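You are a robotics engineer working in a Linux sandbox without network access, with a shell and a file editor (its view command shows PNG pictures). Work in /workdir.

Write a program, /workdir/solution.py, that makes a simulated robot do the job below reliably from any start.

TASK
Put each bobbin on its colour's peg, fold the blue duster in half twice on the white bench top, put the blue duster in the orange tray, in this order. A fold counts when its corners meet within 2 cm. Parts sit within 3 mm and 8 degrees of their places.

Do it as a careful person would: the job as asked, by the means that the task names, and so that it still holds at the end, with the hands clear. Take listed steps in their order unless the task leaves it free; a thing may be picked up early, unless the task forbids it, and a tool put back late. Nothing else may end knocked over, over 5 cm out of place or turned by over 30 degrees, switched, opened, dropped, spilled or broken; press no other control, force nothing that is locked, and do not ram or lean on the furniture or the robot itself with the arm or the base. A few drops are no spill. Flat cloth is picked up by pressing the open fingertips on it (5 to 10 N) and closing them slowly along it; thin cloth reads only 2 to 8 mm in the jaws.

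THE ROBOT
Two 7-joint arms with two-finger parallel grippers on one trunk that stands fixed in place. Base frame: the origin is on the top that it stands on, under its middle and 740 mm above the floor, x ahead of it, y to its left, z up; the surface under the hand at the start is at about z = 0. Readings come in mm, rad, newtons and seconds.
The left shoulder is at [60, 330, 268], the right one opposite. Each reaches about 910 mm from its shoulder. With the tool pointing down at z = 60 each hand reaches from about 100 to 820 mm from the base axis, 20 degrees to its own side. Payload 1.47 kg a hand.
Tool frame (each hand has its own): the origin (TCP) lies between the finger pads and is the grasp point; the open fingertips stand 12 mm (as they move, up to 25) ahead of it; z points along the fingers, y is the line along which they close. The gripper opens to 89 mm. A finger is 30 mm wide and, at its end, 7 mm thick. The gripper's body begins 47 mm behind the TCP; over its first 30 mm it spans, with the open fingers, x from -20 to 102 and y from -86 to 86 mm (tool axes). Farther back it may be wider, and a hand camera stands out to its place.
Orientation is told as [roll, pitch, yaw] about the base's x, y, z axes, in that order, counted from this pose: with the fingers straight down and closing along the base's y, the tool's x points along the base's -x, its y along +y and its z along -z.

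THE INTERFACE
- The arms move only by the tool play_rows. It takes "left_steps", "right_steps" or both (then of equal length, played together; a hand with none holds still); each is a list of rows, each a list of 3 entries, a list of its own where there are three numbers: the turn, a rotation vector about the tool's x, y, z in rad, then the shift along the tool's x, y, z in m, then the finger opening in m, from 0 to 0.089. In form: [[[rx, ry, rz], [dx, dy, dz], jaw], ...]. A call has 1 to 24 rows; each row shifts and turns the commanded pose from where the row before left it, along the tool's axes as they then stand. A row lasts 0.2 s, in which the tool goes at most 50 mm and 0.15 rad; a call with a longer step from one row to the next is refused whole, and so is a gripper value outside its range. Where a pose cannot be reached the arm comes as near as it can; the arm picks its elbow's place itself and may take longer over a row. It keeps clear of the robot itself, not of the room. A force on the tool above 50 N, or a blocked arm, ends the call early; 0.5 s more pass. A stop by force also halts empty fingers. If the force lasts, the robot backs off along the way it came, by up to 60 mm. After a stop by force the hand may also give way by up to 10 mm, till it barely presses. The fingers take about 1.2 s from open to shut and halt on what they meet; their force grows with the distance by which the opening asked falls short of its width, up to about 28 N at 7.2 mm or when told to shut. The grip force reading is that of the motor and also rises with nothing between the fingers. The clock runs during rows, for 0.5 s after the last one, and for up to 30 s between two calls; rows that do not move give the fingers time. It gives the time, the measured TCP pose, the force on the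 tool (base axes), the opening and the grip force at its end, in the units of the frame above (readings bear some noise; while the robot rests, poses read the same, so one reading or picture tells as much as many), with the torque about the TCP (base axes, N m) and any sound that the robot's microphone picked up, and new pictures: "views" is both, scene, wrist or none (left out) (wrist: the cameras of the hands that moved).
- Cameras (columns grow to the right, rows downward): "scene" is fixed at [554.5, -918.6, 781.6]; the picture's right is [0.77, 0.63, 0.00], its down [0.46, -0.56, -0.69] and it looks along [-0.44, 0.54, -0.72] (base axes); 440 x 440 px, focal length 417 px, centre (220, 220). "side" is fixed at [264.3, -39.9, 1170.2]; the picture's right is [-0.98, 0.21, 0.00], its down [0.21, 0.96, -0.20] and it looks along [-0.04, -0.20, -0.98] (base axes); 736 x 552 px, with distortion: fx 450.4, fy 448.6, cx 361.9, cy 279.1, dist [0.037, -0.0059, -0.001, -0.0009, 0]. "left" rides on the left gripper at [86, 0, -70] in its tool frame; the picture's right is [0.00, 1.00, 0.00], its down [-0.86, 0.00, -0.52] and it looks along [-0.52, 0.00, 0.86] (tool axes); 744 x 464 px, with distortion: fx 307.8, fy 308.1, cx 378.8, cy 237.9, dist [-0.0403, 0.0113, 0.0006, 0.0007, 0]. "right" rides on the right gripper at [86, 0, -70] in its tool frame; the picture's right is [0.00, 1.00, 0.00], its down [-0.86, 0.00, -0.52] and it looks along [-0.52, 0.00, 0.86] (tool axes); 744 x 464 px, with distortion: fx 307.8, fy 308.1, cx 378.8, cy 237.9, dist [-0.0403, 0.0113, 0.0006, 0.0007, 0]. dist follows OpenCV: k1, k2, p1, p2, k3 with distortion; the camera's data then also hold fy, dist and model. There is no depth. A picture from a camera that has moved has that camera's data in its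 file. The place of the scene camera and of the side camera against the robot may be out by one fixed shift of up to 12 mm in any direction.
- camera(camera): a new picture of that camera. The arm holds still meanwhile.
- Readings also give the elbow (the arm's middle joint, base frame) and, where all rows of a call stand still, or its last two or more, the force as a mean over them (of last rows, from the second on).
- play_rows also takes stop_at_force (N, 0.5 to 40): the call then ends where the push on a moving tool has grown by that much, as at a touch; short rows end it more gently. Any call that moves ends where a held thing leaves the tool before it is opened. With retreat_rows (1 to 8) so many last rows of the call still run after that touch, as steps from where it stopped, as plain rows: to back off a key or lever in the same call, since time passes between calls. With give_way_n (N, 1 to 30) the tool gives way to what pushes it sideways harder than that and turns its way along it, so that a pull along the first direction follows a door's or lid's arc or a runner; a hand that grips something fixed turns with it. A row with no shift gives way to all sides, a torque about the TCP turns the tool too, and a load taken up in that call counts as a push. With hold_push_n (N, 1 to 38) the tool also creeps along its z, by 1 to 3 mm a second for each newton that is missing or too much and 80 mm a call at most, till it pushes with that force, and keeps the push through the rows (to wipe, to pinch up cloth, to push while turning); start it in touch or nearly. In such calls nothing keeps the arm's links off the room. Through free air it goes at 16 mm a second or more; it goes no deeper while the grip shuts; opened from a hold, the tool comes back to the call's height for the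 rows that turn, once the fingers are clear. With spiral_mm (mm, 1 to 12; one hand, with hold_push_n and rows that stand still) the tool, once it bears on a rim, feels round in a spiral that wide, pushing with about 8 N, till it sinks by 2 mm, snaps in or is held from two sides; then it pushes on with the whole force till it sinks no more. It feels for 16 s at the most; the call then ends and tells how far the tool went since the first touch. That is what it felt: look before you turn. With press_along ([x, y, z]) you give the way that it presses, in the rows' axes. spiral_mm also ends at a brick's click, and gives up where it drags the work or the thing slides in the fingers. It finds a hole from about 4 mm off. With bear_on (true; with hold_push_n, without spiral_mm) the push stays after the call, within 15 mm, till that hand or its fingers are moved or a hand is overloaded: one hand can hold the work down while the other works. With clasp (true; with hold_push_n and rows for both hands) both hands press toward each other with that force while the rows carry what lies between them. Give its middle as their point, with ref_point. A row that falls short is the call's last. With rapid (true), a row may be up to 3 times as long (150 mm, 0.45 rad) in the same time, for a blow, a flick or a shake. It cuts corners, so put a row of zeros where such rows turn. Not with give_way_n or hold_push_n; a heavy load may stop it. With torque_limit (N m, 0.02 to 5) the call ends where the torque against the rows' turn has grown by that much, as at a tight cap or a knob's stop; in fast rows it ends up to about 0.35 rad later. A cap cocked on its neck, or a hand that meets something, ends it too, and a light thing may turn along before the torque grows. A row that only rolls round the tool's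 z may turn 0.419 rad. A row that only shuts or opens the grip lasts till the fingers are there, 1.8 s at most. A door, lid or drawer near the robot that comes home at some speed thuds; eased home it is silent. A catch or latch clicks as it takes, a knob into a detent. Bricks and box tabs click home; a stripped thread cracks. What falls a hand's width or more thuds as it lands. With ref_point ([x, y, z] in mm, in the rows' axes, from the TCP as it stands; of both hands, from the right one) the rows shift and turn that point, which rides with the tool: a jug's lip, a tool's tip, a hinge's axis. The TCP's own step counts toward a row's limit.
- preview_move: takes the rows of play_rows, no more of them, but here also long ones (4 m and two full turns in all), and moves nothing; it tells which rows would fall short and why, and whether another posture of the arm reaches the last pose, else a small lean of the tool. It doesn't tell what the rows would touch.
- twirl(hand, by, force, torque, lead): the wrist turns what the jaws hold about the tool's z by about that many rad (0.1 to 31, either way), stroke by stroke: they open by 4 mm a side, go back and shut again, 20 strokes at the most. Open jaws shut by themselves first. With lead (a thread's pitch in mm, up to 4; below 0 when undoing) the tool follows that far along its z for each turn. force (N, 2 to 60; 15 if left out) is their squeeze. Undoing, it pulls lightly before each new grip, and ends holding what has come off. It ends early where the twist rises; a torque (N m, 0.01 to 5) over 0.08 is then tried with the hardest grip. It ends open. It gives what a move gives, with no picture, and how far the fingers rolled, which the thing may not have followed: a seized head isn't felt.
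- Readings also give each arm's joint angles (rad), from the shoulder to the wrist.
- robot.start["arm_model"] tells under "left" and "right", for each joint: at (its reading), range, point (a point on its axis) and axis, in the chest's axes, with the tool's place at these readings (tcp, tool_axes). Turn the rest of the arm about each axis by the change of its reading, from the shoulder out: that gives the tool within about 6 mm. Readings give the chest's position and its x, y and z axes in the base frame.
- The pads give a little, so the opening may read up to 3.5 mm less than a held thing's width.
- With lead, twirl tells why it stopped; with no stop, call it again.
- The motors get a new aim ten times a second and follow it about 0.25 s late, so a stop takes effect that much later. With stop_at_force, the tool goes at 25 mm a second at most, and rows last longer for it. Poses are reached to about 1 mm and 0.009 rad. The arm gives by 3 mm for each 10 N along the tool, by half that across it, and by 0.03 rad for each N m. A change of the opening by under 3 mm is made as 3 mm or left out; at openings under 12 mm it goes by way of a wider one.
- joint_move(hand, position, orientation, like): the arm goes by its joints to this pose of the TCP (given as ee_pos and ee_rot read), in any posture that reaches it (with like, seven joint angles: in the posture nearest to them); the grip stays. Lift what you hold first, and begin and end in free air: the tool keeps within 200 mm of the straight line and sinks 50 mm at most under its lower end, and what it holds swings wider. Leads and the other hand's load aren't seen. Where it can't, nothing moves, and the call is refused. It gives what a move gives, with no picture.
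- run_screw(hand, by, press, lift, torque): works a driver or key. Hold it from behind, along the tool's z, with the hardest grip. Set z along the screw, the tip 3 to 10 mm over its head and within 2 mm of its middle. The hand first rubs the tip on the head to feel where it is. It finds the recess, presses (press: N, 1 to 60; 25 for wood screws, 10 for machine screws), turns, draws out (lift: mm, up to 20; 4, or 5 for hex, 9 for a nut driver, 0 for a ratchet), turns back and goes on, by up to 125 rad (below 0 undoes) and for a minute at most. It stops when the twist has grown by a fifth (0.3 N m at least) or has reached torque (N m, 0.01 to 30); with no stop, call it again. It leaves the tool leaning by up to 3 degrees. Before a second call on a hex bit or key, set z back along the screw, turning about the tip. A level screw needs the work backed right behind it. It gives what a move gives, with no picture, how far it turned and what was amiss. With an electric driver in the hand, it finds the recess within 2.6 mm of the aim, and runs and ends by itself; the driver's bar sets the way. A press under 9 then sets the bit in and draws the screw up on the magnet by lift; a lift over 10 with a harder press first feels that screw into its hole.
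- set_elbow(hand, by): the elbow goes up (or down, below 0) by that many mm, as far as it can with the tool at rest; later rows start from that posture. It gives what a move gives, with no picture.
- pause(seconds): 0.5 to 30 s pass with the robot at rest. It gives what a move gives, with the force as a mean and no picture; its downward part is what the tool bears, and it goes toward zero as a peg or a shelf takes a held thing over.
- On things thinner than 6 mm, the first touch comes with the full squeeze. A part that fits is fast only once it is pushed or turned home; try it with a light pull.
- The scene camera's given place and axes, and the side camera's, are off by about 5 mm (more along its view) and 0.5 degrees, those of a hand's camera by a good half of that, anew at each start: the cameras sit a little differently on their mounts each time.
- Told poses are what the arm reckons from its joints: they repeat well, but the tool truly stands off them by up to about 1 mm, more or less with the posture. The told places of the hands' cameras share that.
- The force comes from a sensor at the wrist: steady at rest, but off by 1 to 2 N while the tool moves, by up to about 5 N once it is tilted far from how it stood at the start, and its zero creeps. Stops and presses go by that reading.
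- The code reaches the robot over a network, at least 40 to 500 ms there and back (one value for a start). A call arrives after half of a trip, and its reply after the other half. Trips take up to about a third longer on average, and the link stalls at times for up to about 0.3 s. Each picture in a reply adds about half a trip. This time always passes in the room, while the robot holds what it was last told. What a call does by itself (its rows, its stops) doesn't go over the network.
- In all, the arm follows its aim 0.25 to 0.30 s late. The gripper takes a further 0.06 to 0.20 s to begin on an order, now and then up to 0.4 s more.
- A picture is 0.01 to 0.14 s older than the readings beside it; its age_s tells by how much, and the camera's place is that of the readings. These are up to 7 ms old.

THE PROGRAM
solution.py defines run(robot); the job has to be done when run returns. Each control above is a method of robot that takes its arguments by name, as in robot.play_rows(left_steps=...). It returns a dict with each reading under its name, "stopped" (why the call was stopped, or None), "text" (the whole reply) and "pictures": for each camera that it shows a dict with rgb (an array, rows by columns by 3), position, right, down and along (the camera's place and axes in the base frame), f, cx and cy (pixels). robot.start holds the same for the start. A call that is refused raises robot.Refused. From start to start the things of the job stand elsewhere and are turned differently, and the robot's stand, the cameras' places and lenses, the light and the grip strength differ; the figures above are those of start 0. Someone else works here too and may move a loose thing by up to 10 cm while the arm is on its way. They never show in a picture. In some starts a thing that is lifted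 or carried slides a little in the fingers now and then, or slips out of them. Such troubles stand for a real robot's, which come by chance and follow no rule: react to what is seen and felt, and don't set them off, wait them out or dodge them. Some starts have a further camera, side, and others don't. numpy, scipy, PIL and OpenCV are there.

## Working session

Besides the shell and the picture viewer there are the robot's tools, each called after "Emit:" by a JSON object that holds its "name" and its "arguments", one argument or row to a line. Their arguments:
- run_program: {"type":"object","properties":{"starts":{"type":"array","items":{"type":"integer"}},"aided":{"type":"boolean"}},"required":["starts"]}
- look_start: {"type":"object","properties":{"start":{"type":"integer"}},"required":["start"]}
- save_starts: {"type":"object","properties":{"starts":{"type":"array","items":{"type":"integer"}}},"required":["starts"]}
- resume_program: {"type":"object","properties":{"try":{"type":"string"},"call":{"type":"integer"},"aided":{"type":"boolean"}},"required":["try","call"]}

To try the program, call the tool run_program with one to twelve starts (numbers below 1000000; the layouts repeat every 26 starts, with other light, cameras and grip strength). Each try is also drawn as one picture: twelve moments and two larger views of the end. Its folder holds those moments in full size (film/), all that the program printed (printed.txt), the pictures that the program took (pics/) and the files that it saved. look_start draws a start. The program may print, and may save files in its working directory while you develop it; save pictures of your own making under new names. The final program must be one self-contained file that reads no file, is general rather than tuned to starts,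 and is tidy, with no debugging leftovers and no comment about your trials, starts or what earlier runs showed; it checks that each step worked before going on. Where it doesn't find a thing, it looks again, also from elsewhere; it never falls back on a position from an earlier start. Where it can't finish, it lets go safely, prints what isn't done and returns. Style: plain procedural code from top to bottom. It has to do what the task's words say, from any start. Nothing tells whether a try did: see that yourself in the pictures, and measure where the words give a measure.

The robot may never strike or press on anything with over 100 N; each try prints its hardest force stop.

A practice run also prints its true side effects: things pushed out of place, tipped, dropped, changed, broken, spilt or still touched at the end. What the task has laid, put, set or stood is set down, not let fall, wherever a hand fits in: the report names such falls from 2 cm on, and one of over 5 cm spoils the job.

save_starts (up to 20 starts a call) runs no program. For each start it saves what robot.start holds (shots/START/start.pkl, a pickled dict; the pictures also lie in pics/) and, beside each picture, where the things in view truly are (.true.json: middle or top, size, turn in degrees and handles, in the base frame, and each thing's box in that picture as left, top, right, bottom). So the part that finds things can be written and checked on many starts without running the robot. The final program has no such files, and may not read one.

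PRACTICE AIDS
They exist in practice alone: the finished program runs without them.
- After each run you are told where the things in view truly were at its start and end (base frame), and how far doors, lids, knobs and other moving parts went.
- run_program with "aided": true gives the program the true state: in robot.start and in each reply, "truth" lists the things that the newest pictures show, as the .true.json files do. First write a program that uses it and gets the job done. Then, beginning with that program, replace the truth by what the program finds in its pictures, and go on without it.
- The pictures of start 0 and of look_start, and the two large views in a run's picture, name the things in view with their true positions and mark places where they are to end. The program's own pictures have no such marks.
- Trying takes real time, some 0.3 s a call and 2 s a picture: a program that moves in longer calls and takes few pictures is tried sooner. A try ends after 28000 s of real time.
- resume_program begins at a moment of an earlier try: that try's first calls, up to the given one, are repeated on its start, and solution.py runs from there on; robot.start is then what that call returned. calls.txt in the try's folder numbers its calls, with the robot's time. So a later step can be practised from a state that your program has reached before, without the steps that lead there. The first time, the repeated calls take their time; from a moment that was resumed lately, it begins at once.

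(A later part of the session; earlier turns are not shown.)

```bash
cd /workdir && wc -l src/*.py && cat src/60_fold.py
```

```text
   87 src/00_head.py
  233 src/10_arm.py
  308 src/20_see.py
  419 src/30_bobbins.py
  121 src/40_cloth_see.py
  344 src/50_cloth.py
  314 src/60_fold.py
   34 src/90_main.py
 1860 total


# ---------------------------------------------------------------- folding

def within(tip, back, aside):
    """The point so far behind a corner, and so far in from the duster's side."""
    return tip + (-back, aside * np.sign(now["duster y"] - tip[1]))


def look_by_edge(hand):
    """A view from a hand; if its camera has not been measured, the bench's edge puts it right."""
    view = look(hand)
    if not now[hand + " camera"].any() and view["place"][0] < now["edge"]:
        error = see_front(view) - now["edge"]
        view["place"][0] -= error if abs(error) < 10 else 0
    return view


def ends_seen(tips, reach, blunt=np.inf):
    """The corner that each hand's camera sees near its tip; None if one is missing or too blunt."""
    corners = {}
    for hand, tip in tips.items():
        duster = see_duster(look_by_edge(hand))
        corners[hand] = duster and square_corner(duster, tip, np.sign(tip - (now["edge"] - 130, now["duster y"])), reach)
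    trace("ends", now["edge"], corners)
    cloth_log("ends")
    found = all(corner and corner[1] <= blunt for corner in corners.values())
    return {hand: corner[0] for hand, corner in corners.items()} if found else None


def on_bench(tips):
    """Whether the corners end short of the edge, so that none can be hanging over it."""
    return all(tip[0] < now["edge"] - 3 for tip in tips.values())


def pressing(hand, tip, z):
    """The pose of the nearly shut fingers over the cloth just behind a front corner."""
    return at(within(tip, 42, 20), z + FINGER_REACH), pointing(180 + 90 * side_of(hand)), 12.0


def slide(tips, goals):
    """Presses on front corners and slides them to their goals. Gives where they are then seen, or None."""
    move({hand: [pressing(hand, tip, 26)] for hand, tip in tips.items()}, 20.0)
    move({hand: [pressing(hand, tip, -3)] for hand, tip in tips.items()}, 5.0, stop_at_force=2)
    move({hand: [(None, None, None)] for hand in tips}, least=3, hold_push_n=3)
    move({hand: [pressing(hand, goal, grip_of(hand)[2])] for hand, goal in goals.items()}, 6.0, hold_push_n=3)
    move({hand: [pressing(hand, goal, z) for z in (26, 90)] for hand, goal in goals.items()}, 20.0)
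    return ends_seen(goals, 40)


def bring_to_edge(tips):
    """Slides front corners out over the edge; if one droops there, back again and less far out. Gives where they are, or None."""
    move({hand: [(None, None, 12.0)] for hand in tips})
    if not all(travel(hand, *pressing(hand, tips[hand], 90)[:2]) for hand in HANDS[::-1] if hand in tips):
        return None
    tips = ends_seen(tips, 40)
    for jut in JUTS:
        for _ in range(2):
            if tips and not on_bench(tips):
                tips = slide(tips, {hand: tip - (45, 0) for hand, tip in tips.items()})
        if not tips or not on_bench(tips):
            break
        ends = np.array(list(tips.values()))
        y, half = ends[:, 1].mean(), norm(ends[0] - ends[-1]) / 2
        tips = slide(tips, {hand: vec(now["edge"] + jut, y + side_of(hand) * half) for hand in tips})
        trace("jut", jut, tips and [tip[0] - now["edge"] for tip in tips.values()])
        if tips and all(tip[0] > now["edge"] + jut - 8.5 for tip in tips.values()):
            now["bite"] = jut - 3
            return {hand: vec(now["edge"] + jut, tip[1]) for hand, tip in tips.items()}
    return None


def on_lower_finger(point, axes, jaw):
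    """The tool's pose and opening that put the end of the lower finger's pad at a point."""
    reach = FINGER_REACH - 13 * (jaw / OPEN) ** 2.6
    return point - reach * axes[:, 2] + jaw / 2 * np.sign(axes[2, 1]) * axes[:, 1], axes, jaw


def scooping_way(hand, tip):
    """How a hand brings a finger up under a corner that juts out, close by the edge, and shuts on it; or None."""
    x, y = within(tip, now["bite"], ASIDE)
    for slant in (10, 25, 35, 45):
        yaw, bow = 180 + (90 + slant) * side_of(hand), -BOW * side_of(hand)
        axes, face = pointing(yaw, 0, bow), now["edge"] + 3 + 15 * np.sin(np.radians(slant))
        way = [on_lower_finger(vec(*point), axes, jaw) for *point, jaw in (
            (face + 32, y, 40, 76), (face + 32, y, -32, 76), (face, y, -32, 76), (face, y, 7, 76),
            (x, y, 7, 76), (x, y, 7, 50), (x, y, 7, 25), (x, y, 7, 0), (x, y, 7, 0))]
        if posture(hand, way[1][0] + (12, 0, 0), axes) is not None:
            now[hand + " turn"] = vec(yaw, bow, 0)
            return way
    return None


def scoop(tips):
    """Brings front corners to the edge and takes them by their faces. Tells whether all are held."""
    tips = bring_to_edge(tips)
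    if not tips:
        return False
    ways = {hand: scooping_way(hand, tip) for hand, tip in tips.items()}
    move({hand: [(None, None, 76.0)] for hand in ways})
    if not all(way and travel(hand, *way[0][:2], lowest=60) for hand, way in ways.items()):
        return False
    if move({hand: way[1:5] for hand, way in ways.items()}, stop_at_force=6):
        return False
    move({hand: way[5:] for hand, way in ways.items()}, least=3)
    cloth_log("scooped")
    return all(holds_cloth(hand) for hand in ways)


def lift_hem(swing):
    """Lifts the held corners and swings the fingers down. Gives half the distance of the hands, or None."""
    held = carry({hand: [shifted(hand, -15, 0, 110) + (0, 0, 0, 0, 0, swing)] for hand in HANDS}, 20.0)
    return (grip_of("left") - grip_of("right"))[1] / 2 if held else None


def slip_out(hands):
    """Lifts the upper fingers, and draws the lower ones out from under what they hold, rising so as not to drag what lies below."""
    for out in (0, 36):
        ways = {}
        for hand in hands:
            axes = axes_of(hand)
            end = place_of(hand) - on_lower_finger(np.zeros(3), axes, now[hand + " jaw"])[0]
            ways[hand] = [on_lower_finger(end - at(out * unit(axes[:2, 2]), -out / 2), axes, 30.0)]
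        move(ways, least=5)
    carry({hand: [shifted(hand, z=25), shifted(hand, 0, 90 * side_of(hand), 100)] for hand in hands})
    cloth_log("left")


def lay_on(places, way, turns):
    """Brings the held corners down on their places, coming along a way and turning the hands. Tells whether they were still held."""
    held = carry({hand: [(*(places[hand] - short * way), z, *(turns[hand] + share * (grip_of(hand)[3:] - turns[hand])))
                         for short, z, share in ((50, 55, 0.4), (14, 26, 0), (0, 14, 0))] for hand in HANDS}, 10.0)
    cloth_log("placed")
    return held


def carry_hem(stations, y, half, step):
    """Takes the held hem through stations: how far behind the edge it is, and how high."""
    return carry({hand: [(now["edge"] - back, y + side_of(hand) * half, z, *grip_of(hand)[3:]) for back, z in stations]
                  for hand in HANDS}, step)


def front_corners(duster):
    """The ends of the duster's front side, for the left and the right hand."""
    return dict(zip(HANDS, quadrangle_of(duster)))


def lies_open(duster):
    """Whether a whole side of the duster lies toward the front, with a square corner at each end and room to press on it."""
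    tips = front_corners(duster)
    for hand, tip in tips.items():
        corner, finger = square_corner(duster, tip, vec(1, side_of(hand)), 25), tip - (42, 0)
        trace("open", hand, duster["area"] / DUSTER ** 2, tip, corner)
        if not corner or corner[1] > BLUNT + 3 or norm(finger - foot(hand)) < 220 or on_holder(finger, 40):
            return False
    return duster["area"] > 0.45 * DUSTER ** 2 and (tips["left"] - tips["right"])[1] > DUSTER - 50


def fold_first(duster):
    """Hangs the duster from its front corners, draws it in over the edge, and lays these corners on the free ones.

    If a corner is not as it should be, they are laid down short, for the free ones to be taken next. Tells whether it folded.
    """
    if not scoop(front_corners(duster)):
        return False
    clean, hang = all(gap_of(hand) < ONE_LAYER for hand in HANDS), DUSTER - now["bite"]
    half = lift_hem(BOW)
    y = now["duster y"] = min(beside_tray(0), -210)
    if not half or not carry_hem([(-45, hang + 30)], y, half - 2, 25.0):
        return False
    now["robot"].pause(seconds=2.0)
    cloth_log("hangs")
    draws = [[(120, 230), (235, height), (245, 165), (180, 150), (128, 100)] for height in (244, 260, 280)]
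    for stations in [[(-55, hang - 120)] + draws[0]] + draws[1:]:
        if not carry_hem(stations, y, half - 2, 17.0):
            return False
        tips = ends_seen({hand: vec(now["edge"] - 35, y + side_of(hand) * DUSTER / 2) for hand in HANDS}, 80, BLUNT)
        if not tips or on_bench(tips):
            break
    span = norm(tips["left"] - tips["right"]) if tips and on_bench(tips) else 0
    clean = clean and span > DUSTER - 25 and abs(span - 2 * (half + ASIDE)) < 22
    trace("clean", clean, span, 2 * (half + ASIDE))
    y = (tips["left"][1] + tips["right"][1]) / 2 if clean else y
    places = {hand: vec(tips[hand][0] - now["bite"] - 2 if clean else now["edge"] - 170, y + side_of(hand) * (half - 1)) for hand in HANDS}
    held = lay_on(places, vec(1, 0), {hand: grip_of(hand)[3:] * (1, 1, 0) for hand in HANDS})
    slip_out(HANDS)
    return held and clean


def take_left_side(duster):
    """The right hand takes the two left corners, and the left hand the fold's end behind them. Gives how much this tucks, or None."""
    front_left, _, _, back_left = quadrangle_of(duster)
    if not scoop({"right": front_left}) or not ONE_LAYER < gap_of("right") < 6 or not carry({"right": [shifted("right", z=6)]}, 8.0):
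        return None
    now["left turn"], end = vec(0, 0, 0), {"left": back_left + (now["edge"] + now["bite"] - front_left[0], 0)}
    for jaw in END_JAWS:
        go("left", jaw=jaw)
        end = end and travel("left", at(end["left"] + (10, 0), HOVER), pointing(0)) and ends_seen(end, 60)
        if end and pinch("left", end["left"] + (13, 5 - jaw / 2), vec(0, -1), 0, jaw, 8.0, jaw / 2):
            return jaw - 5
    return None


def unroll_tuck(stroke):
    """Opens the left hand and strokes out the tuck that its pinch has made, while the right hand still holds the corners."""
    go("left", jaw=25.0, least=5)
    go("left", place_of("left") + at(stroke, 4), step=8.0)
    let_go(["left"], 25.0)


def lies_flush(duster, tip, ahead):
    """Whether the upper layers end at the tip of the lower corners: none lies beyond it, and the fold is half a side away."""
    forward, inward = ((duster["outline"] - tip) @ np.column_stack([ahead, across(ahead)])).T
    beyond, width = max(forward[inward < 45].max(initial=0), -inward[forward > -45].min(initial=0)), inward[forward > -45].max(initial=0)
    trace("flush", beyond, width)
    return beyond < 15 and abs(width - DUSTER / 2) < 12


def fold_second(duster):
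    """Lifts the left side of the halved duster, which draws the rest near, and turns it over. Tells whether it folded."""
    tuck = take_left_side(duster)
    if not tuck:
        return False
    top = min(now["tray"][1] - TRAY_HALF + 5, 10)
    left, right = grip_of("left"), grip_of("right")
    span, x = right[0] - left[0], max(front_corners(duster)["right"][0] - now["bite"], now["edge"] - 75)
    path = (((right[1] + top) / 2, 100, right[3:]), (top, 225, (150, 15, -35)), (top - 12, 160, (180, 0, -45)),
            (top - 56, 135, (210, -15, -35)), (top - 110, 98, (240, -30, -20)))
    if not carry({"left": [(x - span, y + (tuck - ASIDE) * share, z, 0) for (y, z, _), share in zip(path, (-0.7, 0, 0, 0.6, 1))],
                  "right": [(x, y, z, *turn) for y, z, turn in path]}, 16.0):
        return False
    now["duster y"] = top - 120
    tips = ends_seen({"left": vec(x - span, top - 230), "right": vec(x + now["bite"], top - 230)}, 80)
    if not tips:
        return False
    ahead = unit(tips["right"] - tips["left"])
    place = tips["right"] - (now["bite"] - 1) * ahead + (ASIDE + 1) * across(ahead)
    held = lay_on({"left": place - (span - 1) * ahead + (tuck - ASIDE) * across(ahead), "right": place}, -across(ahead),
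                  {"left": vec(heading(ahead), 0, 0), "right": vec(275, -BOW, 0)})
    unroll_tuck(-(tuck + 18) * across(ahead))
    slip_out(["right"])
    return held and lies_flush(find_duster(), tips["right"], ahead)


def lay_in_tray(duster):
    """Takes the folded duster by its front corners, sets its back down at the tray's back and lays it forward."""
    front_left, front_right, back_right, back_left = quadrangle_of(duster)
    if not scoop(front_corners(duster)) or not (3 < gap_of("left") < 10 and THREE_LAYERS < gap_of("right") < 10):
        return
    half, depth = lift_hem(30), (front_left + front_right - back_left - back_right)[0] / 2 - now["bite"]
    if not half or not all(carry_hem([(60, depth + 70)], y, half, 25.0) for y in (now["duster y"], now["tray"][1])):
        return
    for hand in HANDS:
        now["reading"] = now["robot"].set_elbow(hand=hand, by=100)
    for ahead, z in ((70, depth + 70), (10, depth + 60)):
        x, y = max(now["tray"][0] - TRAY_HALF + 30, 150), now["tray"][1]
        if not carry_hem([(now["edge"] - x - ahead, z)], y, half, 20.0):
            return
        tray = see_tray([look(hand) for hand in HANDS])
        now["tray"] = now["tray"] if tray is None else tray
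    cloth_log("over tray")
    x, y = max(now["tray"][0] - TRAY_HALF + 30, 150), now["tray"][1]
    now["duster y"] = y
    carry({hand: [(x + 10, y + side_of(hand) * half, depth + 60, *grip_of(hand)[3:])]
           + [(x + (depth - 5) * cosine, y + side_of(hand) * half, TRAY_FLOOR + 10 + (depth - 15) * sine, *grip_of(hand)[3:5], 20 + 10 * sine)
              for cosine, sine in map(toward, (85, 65, 45, 25, 10, 0))] for hand in HANDS}, 12.0)
    cloth_log("in tray")
    slip_out(HANDS)


def is_folded(duster, folds):
    """Whether the duster has the outline that so many folds give it."""
    corners = quadrangle_of(duster)
    sides = np.linalg.norm(corners - np.roll(corners, -1, axis=0), axis=1)
    fill = duster["area"] / cv2.contourArea(corners.astype(np.float32))
    excess = sides - DUSTER / vec(folds, 2, folds, 2)
    trace("outline", folds, corners.round().tolist(), excess, fill)
    low, high = ((-15, -21, -15, -21), (23, 9, 33, 9)) if folds == 1 else (-32, 24)
    return np.all((excess > low) & (excess < high)) and abs(fill - 1.05) < 0.12


def beyond_tray(duster):
    """How far each point of the duster's outline lies outside the tray."""
    return np.abs((duster["outline"] - now["tray"][:2]) @ plane_turn(now["tray"][2])).max(axis=1) - TRAY_HALF


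def fold_duster():
    """Looks at the duster and takes the next step, until it lies in the tray folded twice; a spoilt fold is done afresh."""
    find_tray()
    now["duster y"], folds, tries = now["tray"][1] - 350, 0, 0
    for _ in range(ROUNDS):
        duster = find_duster()
        if folds and not is_folded(duster, folds):
            folds, tries = 0, TRIES
        keep(f"folds{folds}_{_}")
        if folds == 2:
            find_tray()
            if beyond_tray(duster).max() < 6:
                return
        if duster["middle"][1] > now["tray"][1] - TRAY_HALF:
            fetch(duster)
            folds, tries = 0, TRIES
        elif tries >= TRIES or (folds == 0 and not lies_open(duster)):
            spread(duster)
            folds, tries = 0, 0
        elif folds == 2:
            lay_in_tray(duster)
            tries += 1
        elif fold_second(duster) if folds else fold_first(duster):
            folds, tries = folds + 1, 0
        else:
            tries += 1
        put_down()
    raise GiveUp("the duster is not folded and in the tray")
```

```bash
cd /workdir && cat src/50_cloth.py
```

```text
# ---------------------------------------------------------------- handling cloth

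def view_from_above(hand, y):
    """A view of the bench's front part, left and right of y; None if the hand cannot get there."""
    rise(hand, 110)
    y = np.clip(y, foot(hand)[1] - 480, foot(hand)[1] + 480)
    for back, height, pitch in ((70, 350, -2), (50, 350, 0), (110, 290, 8)):
        if travel(hand, vec(now["front"] - back, y, height), pointing(180, pitch)):
            return look(hand)
    return None


def find_tray():
    for hand, y in (("left", now["tray"][1]), ("left", 400), ("left", 0), ("right", 100)):
        park(other_hand(hand))
        view = view_from_above(hand, y)
        tray = view and see_tray([view])
        if tray is not None:
            now["tray"] = tray
            return
    raise GiveUp("the tray is not in sight")


def find_duster():
    """Looks at all of the duster from above, with the left hand if it is thought to be in the tray."""
    hand = "left" if now["duster y"] > now["tray"][1] - TRAY_HALF else "right"
    park(other_hand(hand))
    go(hand, jaw=OPEN)
    best = None
    for y in (None, None, -500, -150, 200, None):
        view = view_from_above(hand, now["duster y"] if y is None else y)
        duster = view and see_duster(view)
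        if duster and (best is None or duster["area"] > 0.9 * best["area"]):
            best, now["duster y"], now["edge"] = duster, duster["middle"][1], see_front(view)
            if duster["area"] > 12000 and duster["hidden"].mean() < 0.03 and abs(now["duster y"] - place_of(hand)[1]) < 170:
                break
    if best is None:
        raise GiveUp("the duster is not in sight")
    if hand == "left":
        park(hand)
    cloth_log("survey", best)
    return best


def holds_cloth(hand):
    return now[hand + " jaw"] == 0 and gap_of(hand) > 0.5


def grip_of(hand):
    """Where the fingertips are; then the hand's yaw, how far it bows aside, and how far its fingers are swung to the front."""
    return vec(*(place_of(hand) + FINGER_REACH * axes_of(hand)[:, 2]), *now[hand + " turn"])


def carry_pose(hand, grip):
    """The tool pose for a grip, tilted as far as the arm needs."""
    radial = grip[:2] - foot(hand)
    yaw = heading(radial) + 180 + np.clip(grip[3] - heading(radial) - 180, -165, 165)
    wanted = spin(vec(0, -1, 0), np.radians(grip[5])) @ pointing(yaw, 0, grip[4])
    tilts = (0, -10, 10, -20, 20, -30, 30, -40, 40, 50, 60, 70)
    for margin, tilt in (*itertools.product((-5,) if grip[4] and grip[2] < 70 else (28, 10, -100), tilts), (0, 0)):
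        axes = spin(at(-across(unit(radial)), 0), np.radians(tilt)) @ wanted
        place = grip[:3] - FINGER_REACH * axes[:, 2]
        joints = posture(hand, place, axes, margin=margin)
        if joints is not None and (margin < 28 or unfolded(joints)):
            break
    return place, axes, None


def carry(paths, step=30.0, **options):
    """Takes one hand or both through their grips; upright where these give a yaw only. Tells whether the cloth is still held."""
    paths = {hand: np.array([grip_of(hand)] + [(*grip, 0, 0)[:6] for grip in path]) for hand, path in paths.items()}
    lengths = np.max([np.linalg.norm(np.diff(path[:, :3], axis=0), axis=1) for path in paths.values()], axis=0)
    stopped = move({hand: [carry_pose(hand, grip) for a, b, length in zip(path, path[1:], lengths)
                           for grip in np.linspace(a, b, int(length / 90) + 2)[1:]] for hand, path in paths.items()}, step, **options)
    for hand, path in paths.items():
        now[hand + " turn"] = path[-1, 3:]
    return all(holds_cloth(hand) for hand in paths) and (not stopped or "stop_at_force" in options)


def shifted(hand, x=0.0, y=0.0, z=0.0):
    return grip_of(hand) + (x, y, z, 0, 0, 0)


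def let_go(hands, opening=PINCH_JAW):
    move({hand: [(None, None, opening)] for hand in hands}, least=8)
    move({hand: [(place_of(hand) + 30 * UP, None, None)] for hand in hands}, 12.0)
    carry({hand: [shifted(hand, z=70)[:4]] for hand in hands})


def off_holder(x, y):
    """The nearest place, to the left or ahead, at which the fingers can come down beside the holder."""
    places = (vec(x, y) + distance * way for distance in itertools.count(0, 5) for way in (vec(0, 1), vec(0.5, 0.5), vec(0.4, 0)))
    return next(xy for xy in places if not on_holder(xy, 48) and norm(xy - foot("right")) > 125)


def put_down():
    """Lowers whatever cloth is still held to the bench, and opens both hands."""
    holding = [hand for hand in HANDS if holds_cloth(hand)]
    for hand in HANDS:
        if hand not in holding:
            go(hand, jaw=OPEN)
            park(hand)
    if holding:
        grips = {hand: grip_of(hand) for hand in holding}
        middle = np.mean([grip[1] for grip in grips.values()])
        shift = np.clip(middle, now["tray"][1] - 520, now["tray"][1] - 300) - middle
        if max(grip[2] for grip in grips.values()) > 45:
            carry({hand: [(*off_holder(now["front"] - 170, y + shift), level, yaw) for level in (max(z / 2, 25), 25)]
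                   for hand, (_, y, z, yaw, *_) in grips.items()})
        let_go(holding)


def finger_space(xy, inward, jaw, margin=4):
    """Whether open fingers round a point stay on the bench, off the holder and off the tray's rim."""
    fingers = xy + np.array([s * inward + t * across(inward) for s in np.linspace(-1, 1, 4) * (jaw / 2 + 8) for t in (-15, 0, 15)])
    beyond = np.abs((fingers - now["tray"][:2]) @ plane_turn(now["tray"][2])) - (TRAY_HALF - 15)
    off_tray = np.linalg.norm(np.maximum(beyond, 0), axis=1).min() > 15 + margin or beyond.max() < 0
    return xy[0] < now["front"] - 8 - margin and not on_holder(fingers, 2 + margin).any() and off_tray


def over(xy, z, axes):
    """The tool's place at a height, with the lowest part of its fingertips above a point."""
    return at(xy - FINGER_REACH * axes[:2, 2] + 11 * np.clip(axes[2, 0] / 0.15, -1, 1) * axes[:2, 0], z)


def pinch_plans(hand, xy, inward, jaw):
    """The ways (yaw, pitch, hover posture) in which a hand can pinch at a point, closing along a direction; upright ones first."""
    outward = heading(xy - foot(hand)) + 180
    turns = sorted((wrap(heading(inward) + side - outward) for side in (90, -90)), key=abs)
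    for pitch, turn in itertools.product((0, -9, 9, -18, 18), turns):
        if abs(turn) < 155 and finger_space(xy, inward, jaw):
            axes = pointing(outward + turn, pitch)
            joints = hover_posture(hand, over(xy, 20, axes), axes)
            if joints is not None:
                yield outward + turn, pitch, joints


def close_look(hand, xy, plan):
    """Hovers over a point with the fingers ready, and gives the duster as seen from there; or None."""
    rise(hand, 110)
    go(hand, jaw=PINCH_JAW)
    now[hand + " turn"], axes = vec(plan[0], 0, 0), pointing(*plan[:2])
    return see_duster(look(hand)) if travel(hand, over(xy, HOVER, axes), axes, plan[2], HOVER - 10) else None


def pinch(hand, xy, inward, pitch, jaw, lift=20.0, follow=0.0):
    """Presses the open fingertips on the cloth, closes them along it and lifts a little. Tells whether it is held."""
    now[hand + " turn"][0] += wrap(2 * (heading(inward) + 90 - grip_of(hand)[3])) / 2
    axes = pointing(grip_of(hand)[3], pitch)
    go(hand, over(xy, 80, axes), axes, jaw)
    go(hand, over(xy, 58, axes), axes, stop_at_force=5)
    go(hand, over(xy, 10, axes), axes, step=5.0, stop_at_force=3)
    trace("touched", hand, place_of(hand), inward, pitch)
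    press = {"hold_push_n": 7, "press_along": (axes.T @ -UP).tolist()}
    go(hand, least=2, **press)
    go(hand, place_of(hand) + at(follow * inward, 0), jaw=0.0, least=10, **press)
    go(hand, place_of(hand) + lift * UP, step=9.0)
    cloth_log("pinched " + hand)
    if not holds_cloth(hand):
        let_go([hand])
    return holds_cloth(hand)


def corner_near(duster, xy, reach):
    corners = [corner for corner in (duster["corners"] if duster else []) if norm(corner["tip"] - xy) < reach]
    return max(corners, key=lambda corner: corner["score"] - norm(corner["tip"] - xy) / 60, default=None)


def pinch_point(corner):
    """Where to pinch a corner along its middle line, so that the outer finger comes down just beyond its tip."""
    return corner["tip"] + (PINCH_JAW / 2 - 8) * corner["inward"]


def corner_plan(hand, corner):
    return next(pinch_plans(hand, pinch_point(corner), corner["inward"], PINCH_JAW), None)


def pinch_corner(hand, corner, plan, lift=20.0):
    """Looks closely at a corner and pinches it. Tells whether it is held."""
    duster = close_look(hand, pinch_point(corner), plan)
    seen = corner_near(duster, corner["tip"], 45 if corner["score"] > 0.3 else 25)
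    trace("corner", hand, corner["tip"], corner["score"], seen and (seen["tip"], seen["score"]))
    if seen is None and duster:
        nearest = (min(duster[part], key=lambda point: norm(point - corner["tip"]), default=(np.inf, 0)) for part in ("outline", "inner"))
        seen = next(({**corner, "tip": point} for point in nearest if norm(point - corner["tip"]) < 25), None)
    if seen is None or not finger_space(pinch_point(seen), seen["inward"], PINCH_JAW, -2):
        return False
    return pinch(hand, pinch_point(seen), seen["inward"], plan[1], PINCH_JAW, lift)


def pinch_best(hand, corners, merit):
    """Pinches the best corner within reach, passing over places where that has failed. Tells whether it is held."""
    def worth(corner):
        return merit(corner) - 0.5 * sum(norm(corner["tip"] - tip) < 30 for tip in now["missed"])

    for corner in sorted(corners, key=worth, reverse=True):
        plan = corner_plan(hand, corner)
        if plan:
            now["missed"] = [] if pinch_corner(hand, corner, plan) else now["missed"] + [corner["tip"]]
            return holds_cloth(hand)
    return False


# ---------------------------------------------------------------- spreading

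def pointedness(duster, corner):
    """How far a corner stands out of the duster, from 0 to 1."""
    return 1 - np.sum(np.linalg.norm(duster["inner"] - corner["tip"], axis=1) < 50) * 1.5 ** 2 / (np.pi * 50 ** 2 / 2)


def draw_out():
    """Hangs the duster from the right hand and lays it down drawn out, so that a corner trails. Tells whether it is still held."""
    first = min(now["tray"][1] - TRAY_HALF - 40, 150)
    lanes = (now["front"] - back for back in range(150, 80, -5))
    x = next((x for x in lanes if not on_holder(grid((x, first - 560), (x + 1, first), 20.0), 50).any()), now["front"] - 80)
    top, y = np.sqrt(2) * DUSTER - 5, grip_of("right")[1]
    if not carry({"right": [(x, y, 330, 180), (x, (y + first) / 2, top, 180), (x, first, top, 180)]}, 40.0):
        return False
    now["reading"] = now["robot"].pause(seconds=1.0)
    cloth_log("hanging")
    path = ((15, top - 35), (190, top - 150), (520, 60), (570, 25), (535, 22))
    return carry({"right": [(x, first - ahead, z, 180) for ahead, z in path]})


def trailing_corners(hand, y, way):
    """The corners that the free hand sees lying farthest along a way, and how far the duster reaches from the other hand."""
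    view = view_from_above(hand, y)
    duster, grip = view and see_duster(view), grip_of(other_hand(hand))[:2]
    if not duster:
        return [], 0.0
    cloth_log("trailing", duster)
    end = {"tip": duster["outline"][(duster["outline"] @ way).argmax()], "inward": -way, "score": -1.0}
    corners = [corner for corner in duster["corners"] + [end] if (end["tip"] - corner["tip"]) @ way < 90 and norm(corner["tip"] - grip) > 170]
    return corners, np.linalg.norm(duster["outline"] - grip, axis=1).max()


def take_trailing_corner(hand, y, way, thickest):
    """With the free hand, pinches the corner that lies farthest along a way; a thicker grip is tried anew. Tells whether both hold."""
    for last in (False, False, True):
        if pinch_best(hand, trailing_corners(hand, y, way)[0], lambda corner: corner["score"] + corner["tip"] @ way / 80):
            if last or gap_of(hand) < thickest:
                break
            let_go([hand])
    return all(holds_cloth(hand) for hand in HANDS)


def middle_of(duster):
    """The duster's middle, as a poor kind of corner."""
    return {"tip": duster["middle"], "inward": vec(0, 1), "score": -2.0}


def fetch(duster):
    """With the left hand, lifts the duster out of the tray or over it."""
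    if pinch_best("left", [middle_of(duster)], lambda corner: 0):
        now["duster y"], yaw = now["tray"][1] - 330, grip_of("left")[3]
        carry({"left": [shifted("left", z=330), (now["front"] - 120, now["duster y"], 350, yaw)]})


def draw_out_fully(duster):
    """Draws the duster out, and again by what trails, till it is as long as from corner to corner. Tells whether it is held."""
    ends = [{"tip": tip, "inward": unit(duster["middle"] - tip), "score": -1.0} for tip in quadrangle_of(duster)]
    corners, way = duster["corners"] + ends + [middle_of(duster)], vec(0, -1)
    for last in (False, False, False, True):
        def merit(corner):
            return pointedness(duster, corner) * (way[1] < 0) + 0.3 * corner["score"] + corner["tip"] @ way / 400

        if not pinch_best("right", corners, merit) or not draw_out():
            return False
        way = vec(0, 1)
        corners, length = trailing_corners("left", grip_of("right")[1] + 400, way)
        trace("drawn length", length)
        if last or length > DUSTER + 10:
            return True
        let_go(["right"])
        park("left")


def beside_tray(half):
    """The y of the middle of a place beside the tray and clear of the holder, for hands so far to each side of it."""
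    for gap in (55, 44, 34, 24, 15, 8):
        y = now["tray"][1] - TRAY_HALF - gap - max(half + 16, DUSTER / 2 + 4)
        if not on_holder(grid((now["front"] - 250, y - DUSTER / 2 - 4), (now["front"], y), 10.0)).any():
            break
    return y


def abreast(y, back, z, half, yaws):
    """Grips for both hands, to each side of a y, so far back from the bench's front edge."""
    places = {hand: (now["front"] - back, y + side_of(hand) * half) for hand in HANDS}
    return {hand: vec(*(off_holder(*xy) if z < 105 else xy), z, yaws[hand]) for hand, xy in places.items()}


def carry_both(stations, step=30.0, **options):
    return carry({hand: [station[hand] for station in stations] for hand in HANDS}, step, **options)


def hang_taut(longest):
    """Lifts the duster between the hands and draws it taut. Gives half their distance and their yaws; None if it is lost."""
    span = (grip_of("left") - grip_of("right"))[:2]
    yaws = {hand: grip_of(hand)[3] + 90 - heading(span) for hand in HANDS}
    lifted = {hand: shifted(hand, z=100) for hand in HANDS}
    half = min(norm(span), longest) / 2 - 5
    if not carry_both([lifted, abreast(beside_tray(half), 60, DUSTER, half, yaws)], 35.0):
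        return None
    middle = (grip_of("left") + grip_of("right")) / 2
    apart = {hand: vec(middle[0], middle[1] + side_of(hand) * longest / 2, *grip_of(hand)[2:]) for hand in HANDS}
    if not carry_both([apart], 2.5, stop_at_force=4):
        return None
    half = (grip_of("left") - grip_of("right"))[1] / 2 - 5 * bool(now["reading"]["stopped"])
    trace("stretched", half, now["reading"]["stopped"] is not None, now["reading"]["left_contact_force"], now["reading"]["right_contact_force"])
    cloth_log("taut")
    return half, yaws


def lay_slantwise(half, yaws):
    """Lays down a duster that hangs from opposite corners, with the other two toward the front."""
    depth = min(DUSTER ** 2 / (2 * half + 55), DUSTER - 45)
    path = ((10, depth + 30, 0), (25, depth + 10, 0), (90, depth - 35, 0), (235, max(depth - 200, 80), 0), (245, 70, 0), (235, 22, 10))
    return carry_both([abreast(beside_tray(half), back, z, half - slack, yaws) for back, z, slack in path], 22.0)


def spread_out(half, yaws):
    """Draws the hanging duster over the bench's front edge, which smooths it, until its front part lies flat."""
    y = now["duster y"] = beside_tray(0)
    if carry_both([abreast(y, -35, DUSTER, half, yaws)], 20.0):
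        now["reading"] = now["robot"].pause(seconds=1.5)
        path = ((-35, 305), (0, 300), (125, 265), (242, 170), (275, 100), (280, 25))
        carry_both([abreast(y, back, z, half, yaws) for back, z in path], 20.0)
        cloth_log("spread")


def spread(duster):
    """Gets two neighbouring corners into the hands, as what trails when the duster is laid down is a corner, and lays it out."""
    if not draw_out_fully(duster) or not take_trailing_corner("left", grip_of("right")[1] + 400, vec(0, 1), OPEN):
        return
    hung = hang_taut(np.sqrt(2) * DUSTER - 55)
    if not hung or not lay_slantwise(*hung):
        return
    let_go(["right"])
    hung = take_trailing_corner("right", grip_of("left")[1] - 250, vec(1, 0), 3.5) and hang_taut(DUSTER - 30)
    if hung:
        spread_out(*hung)
```

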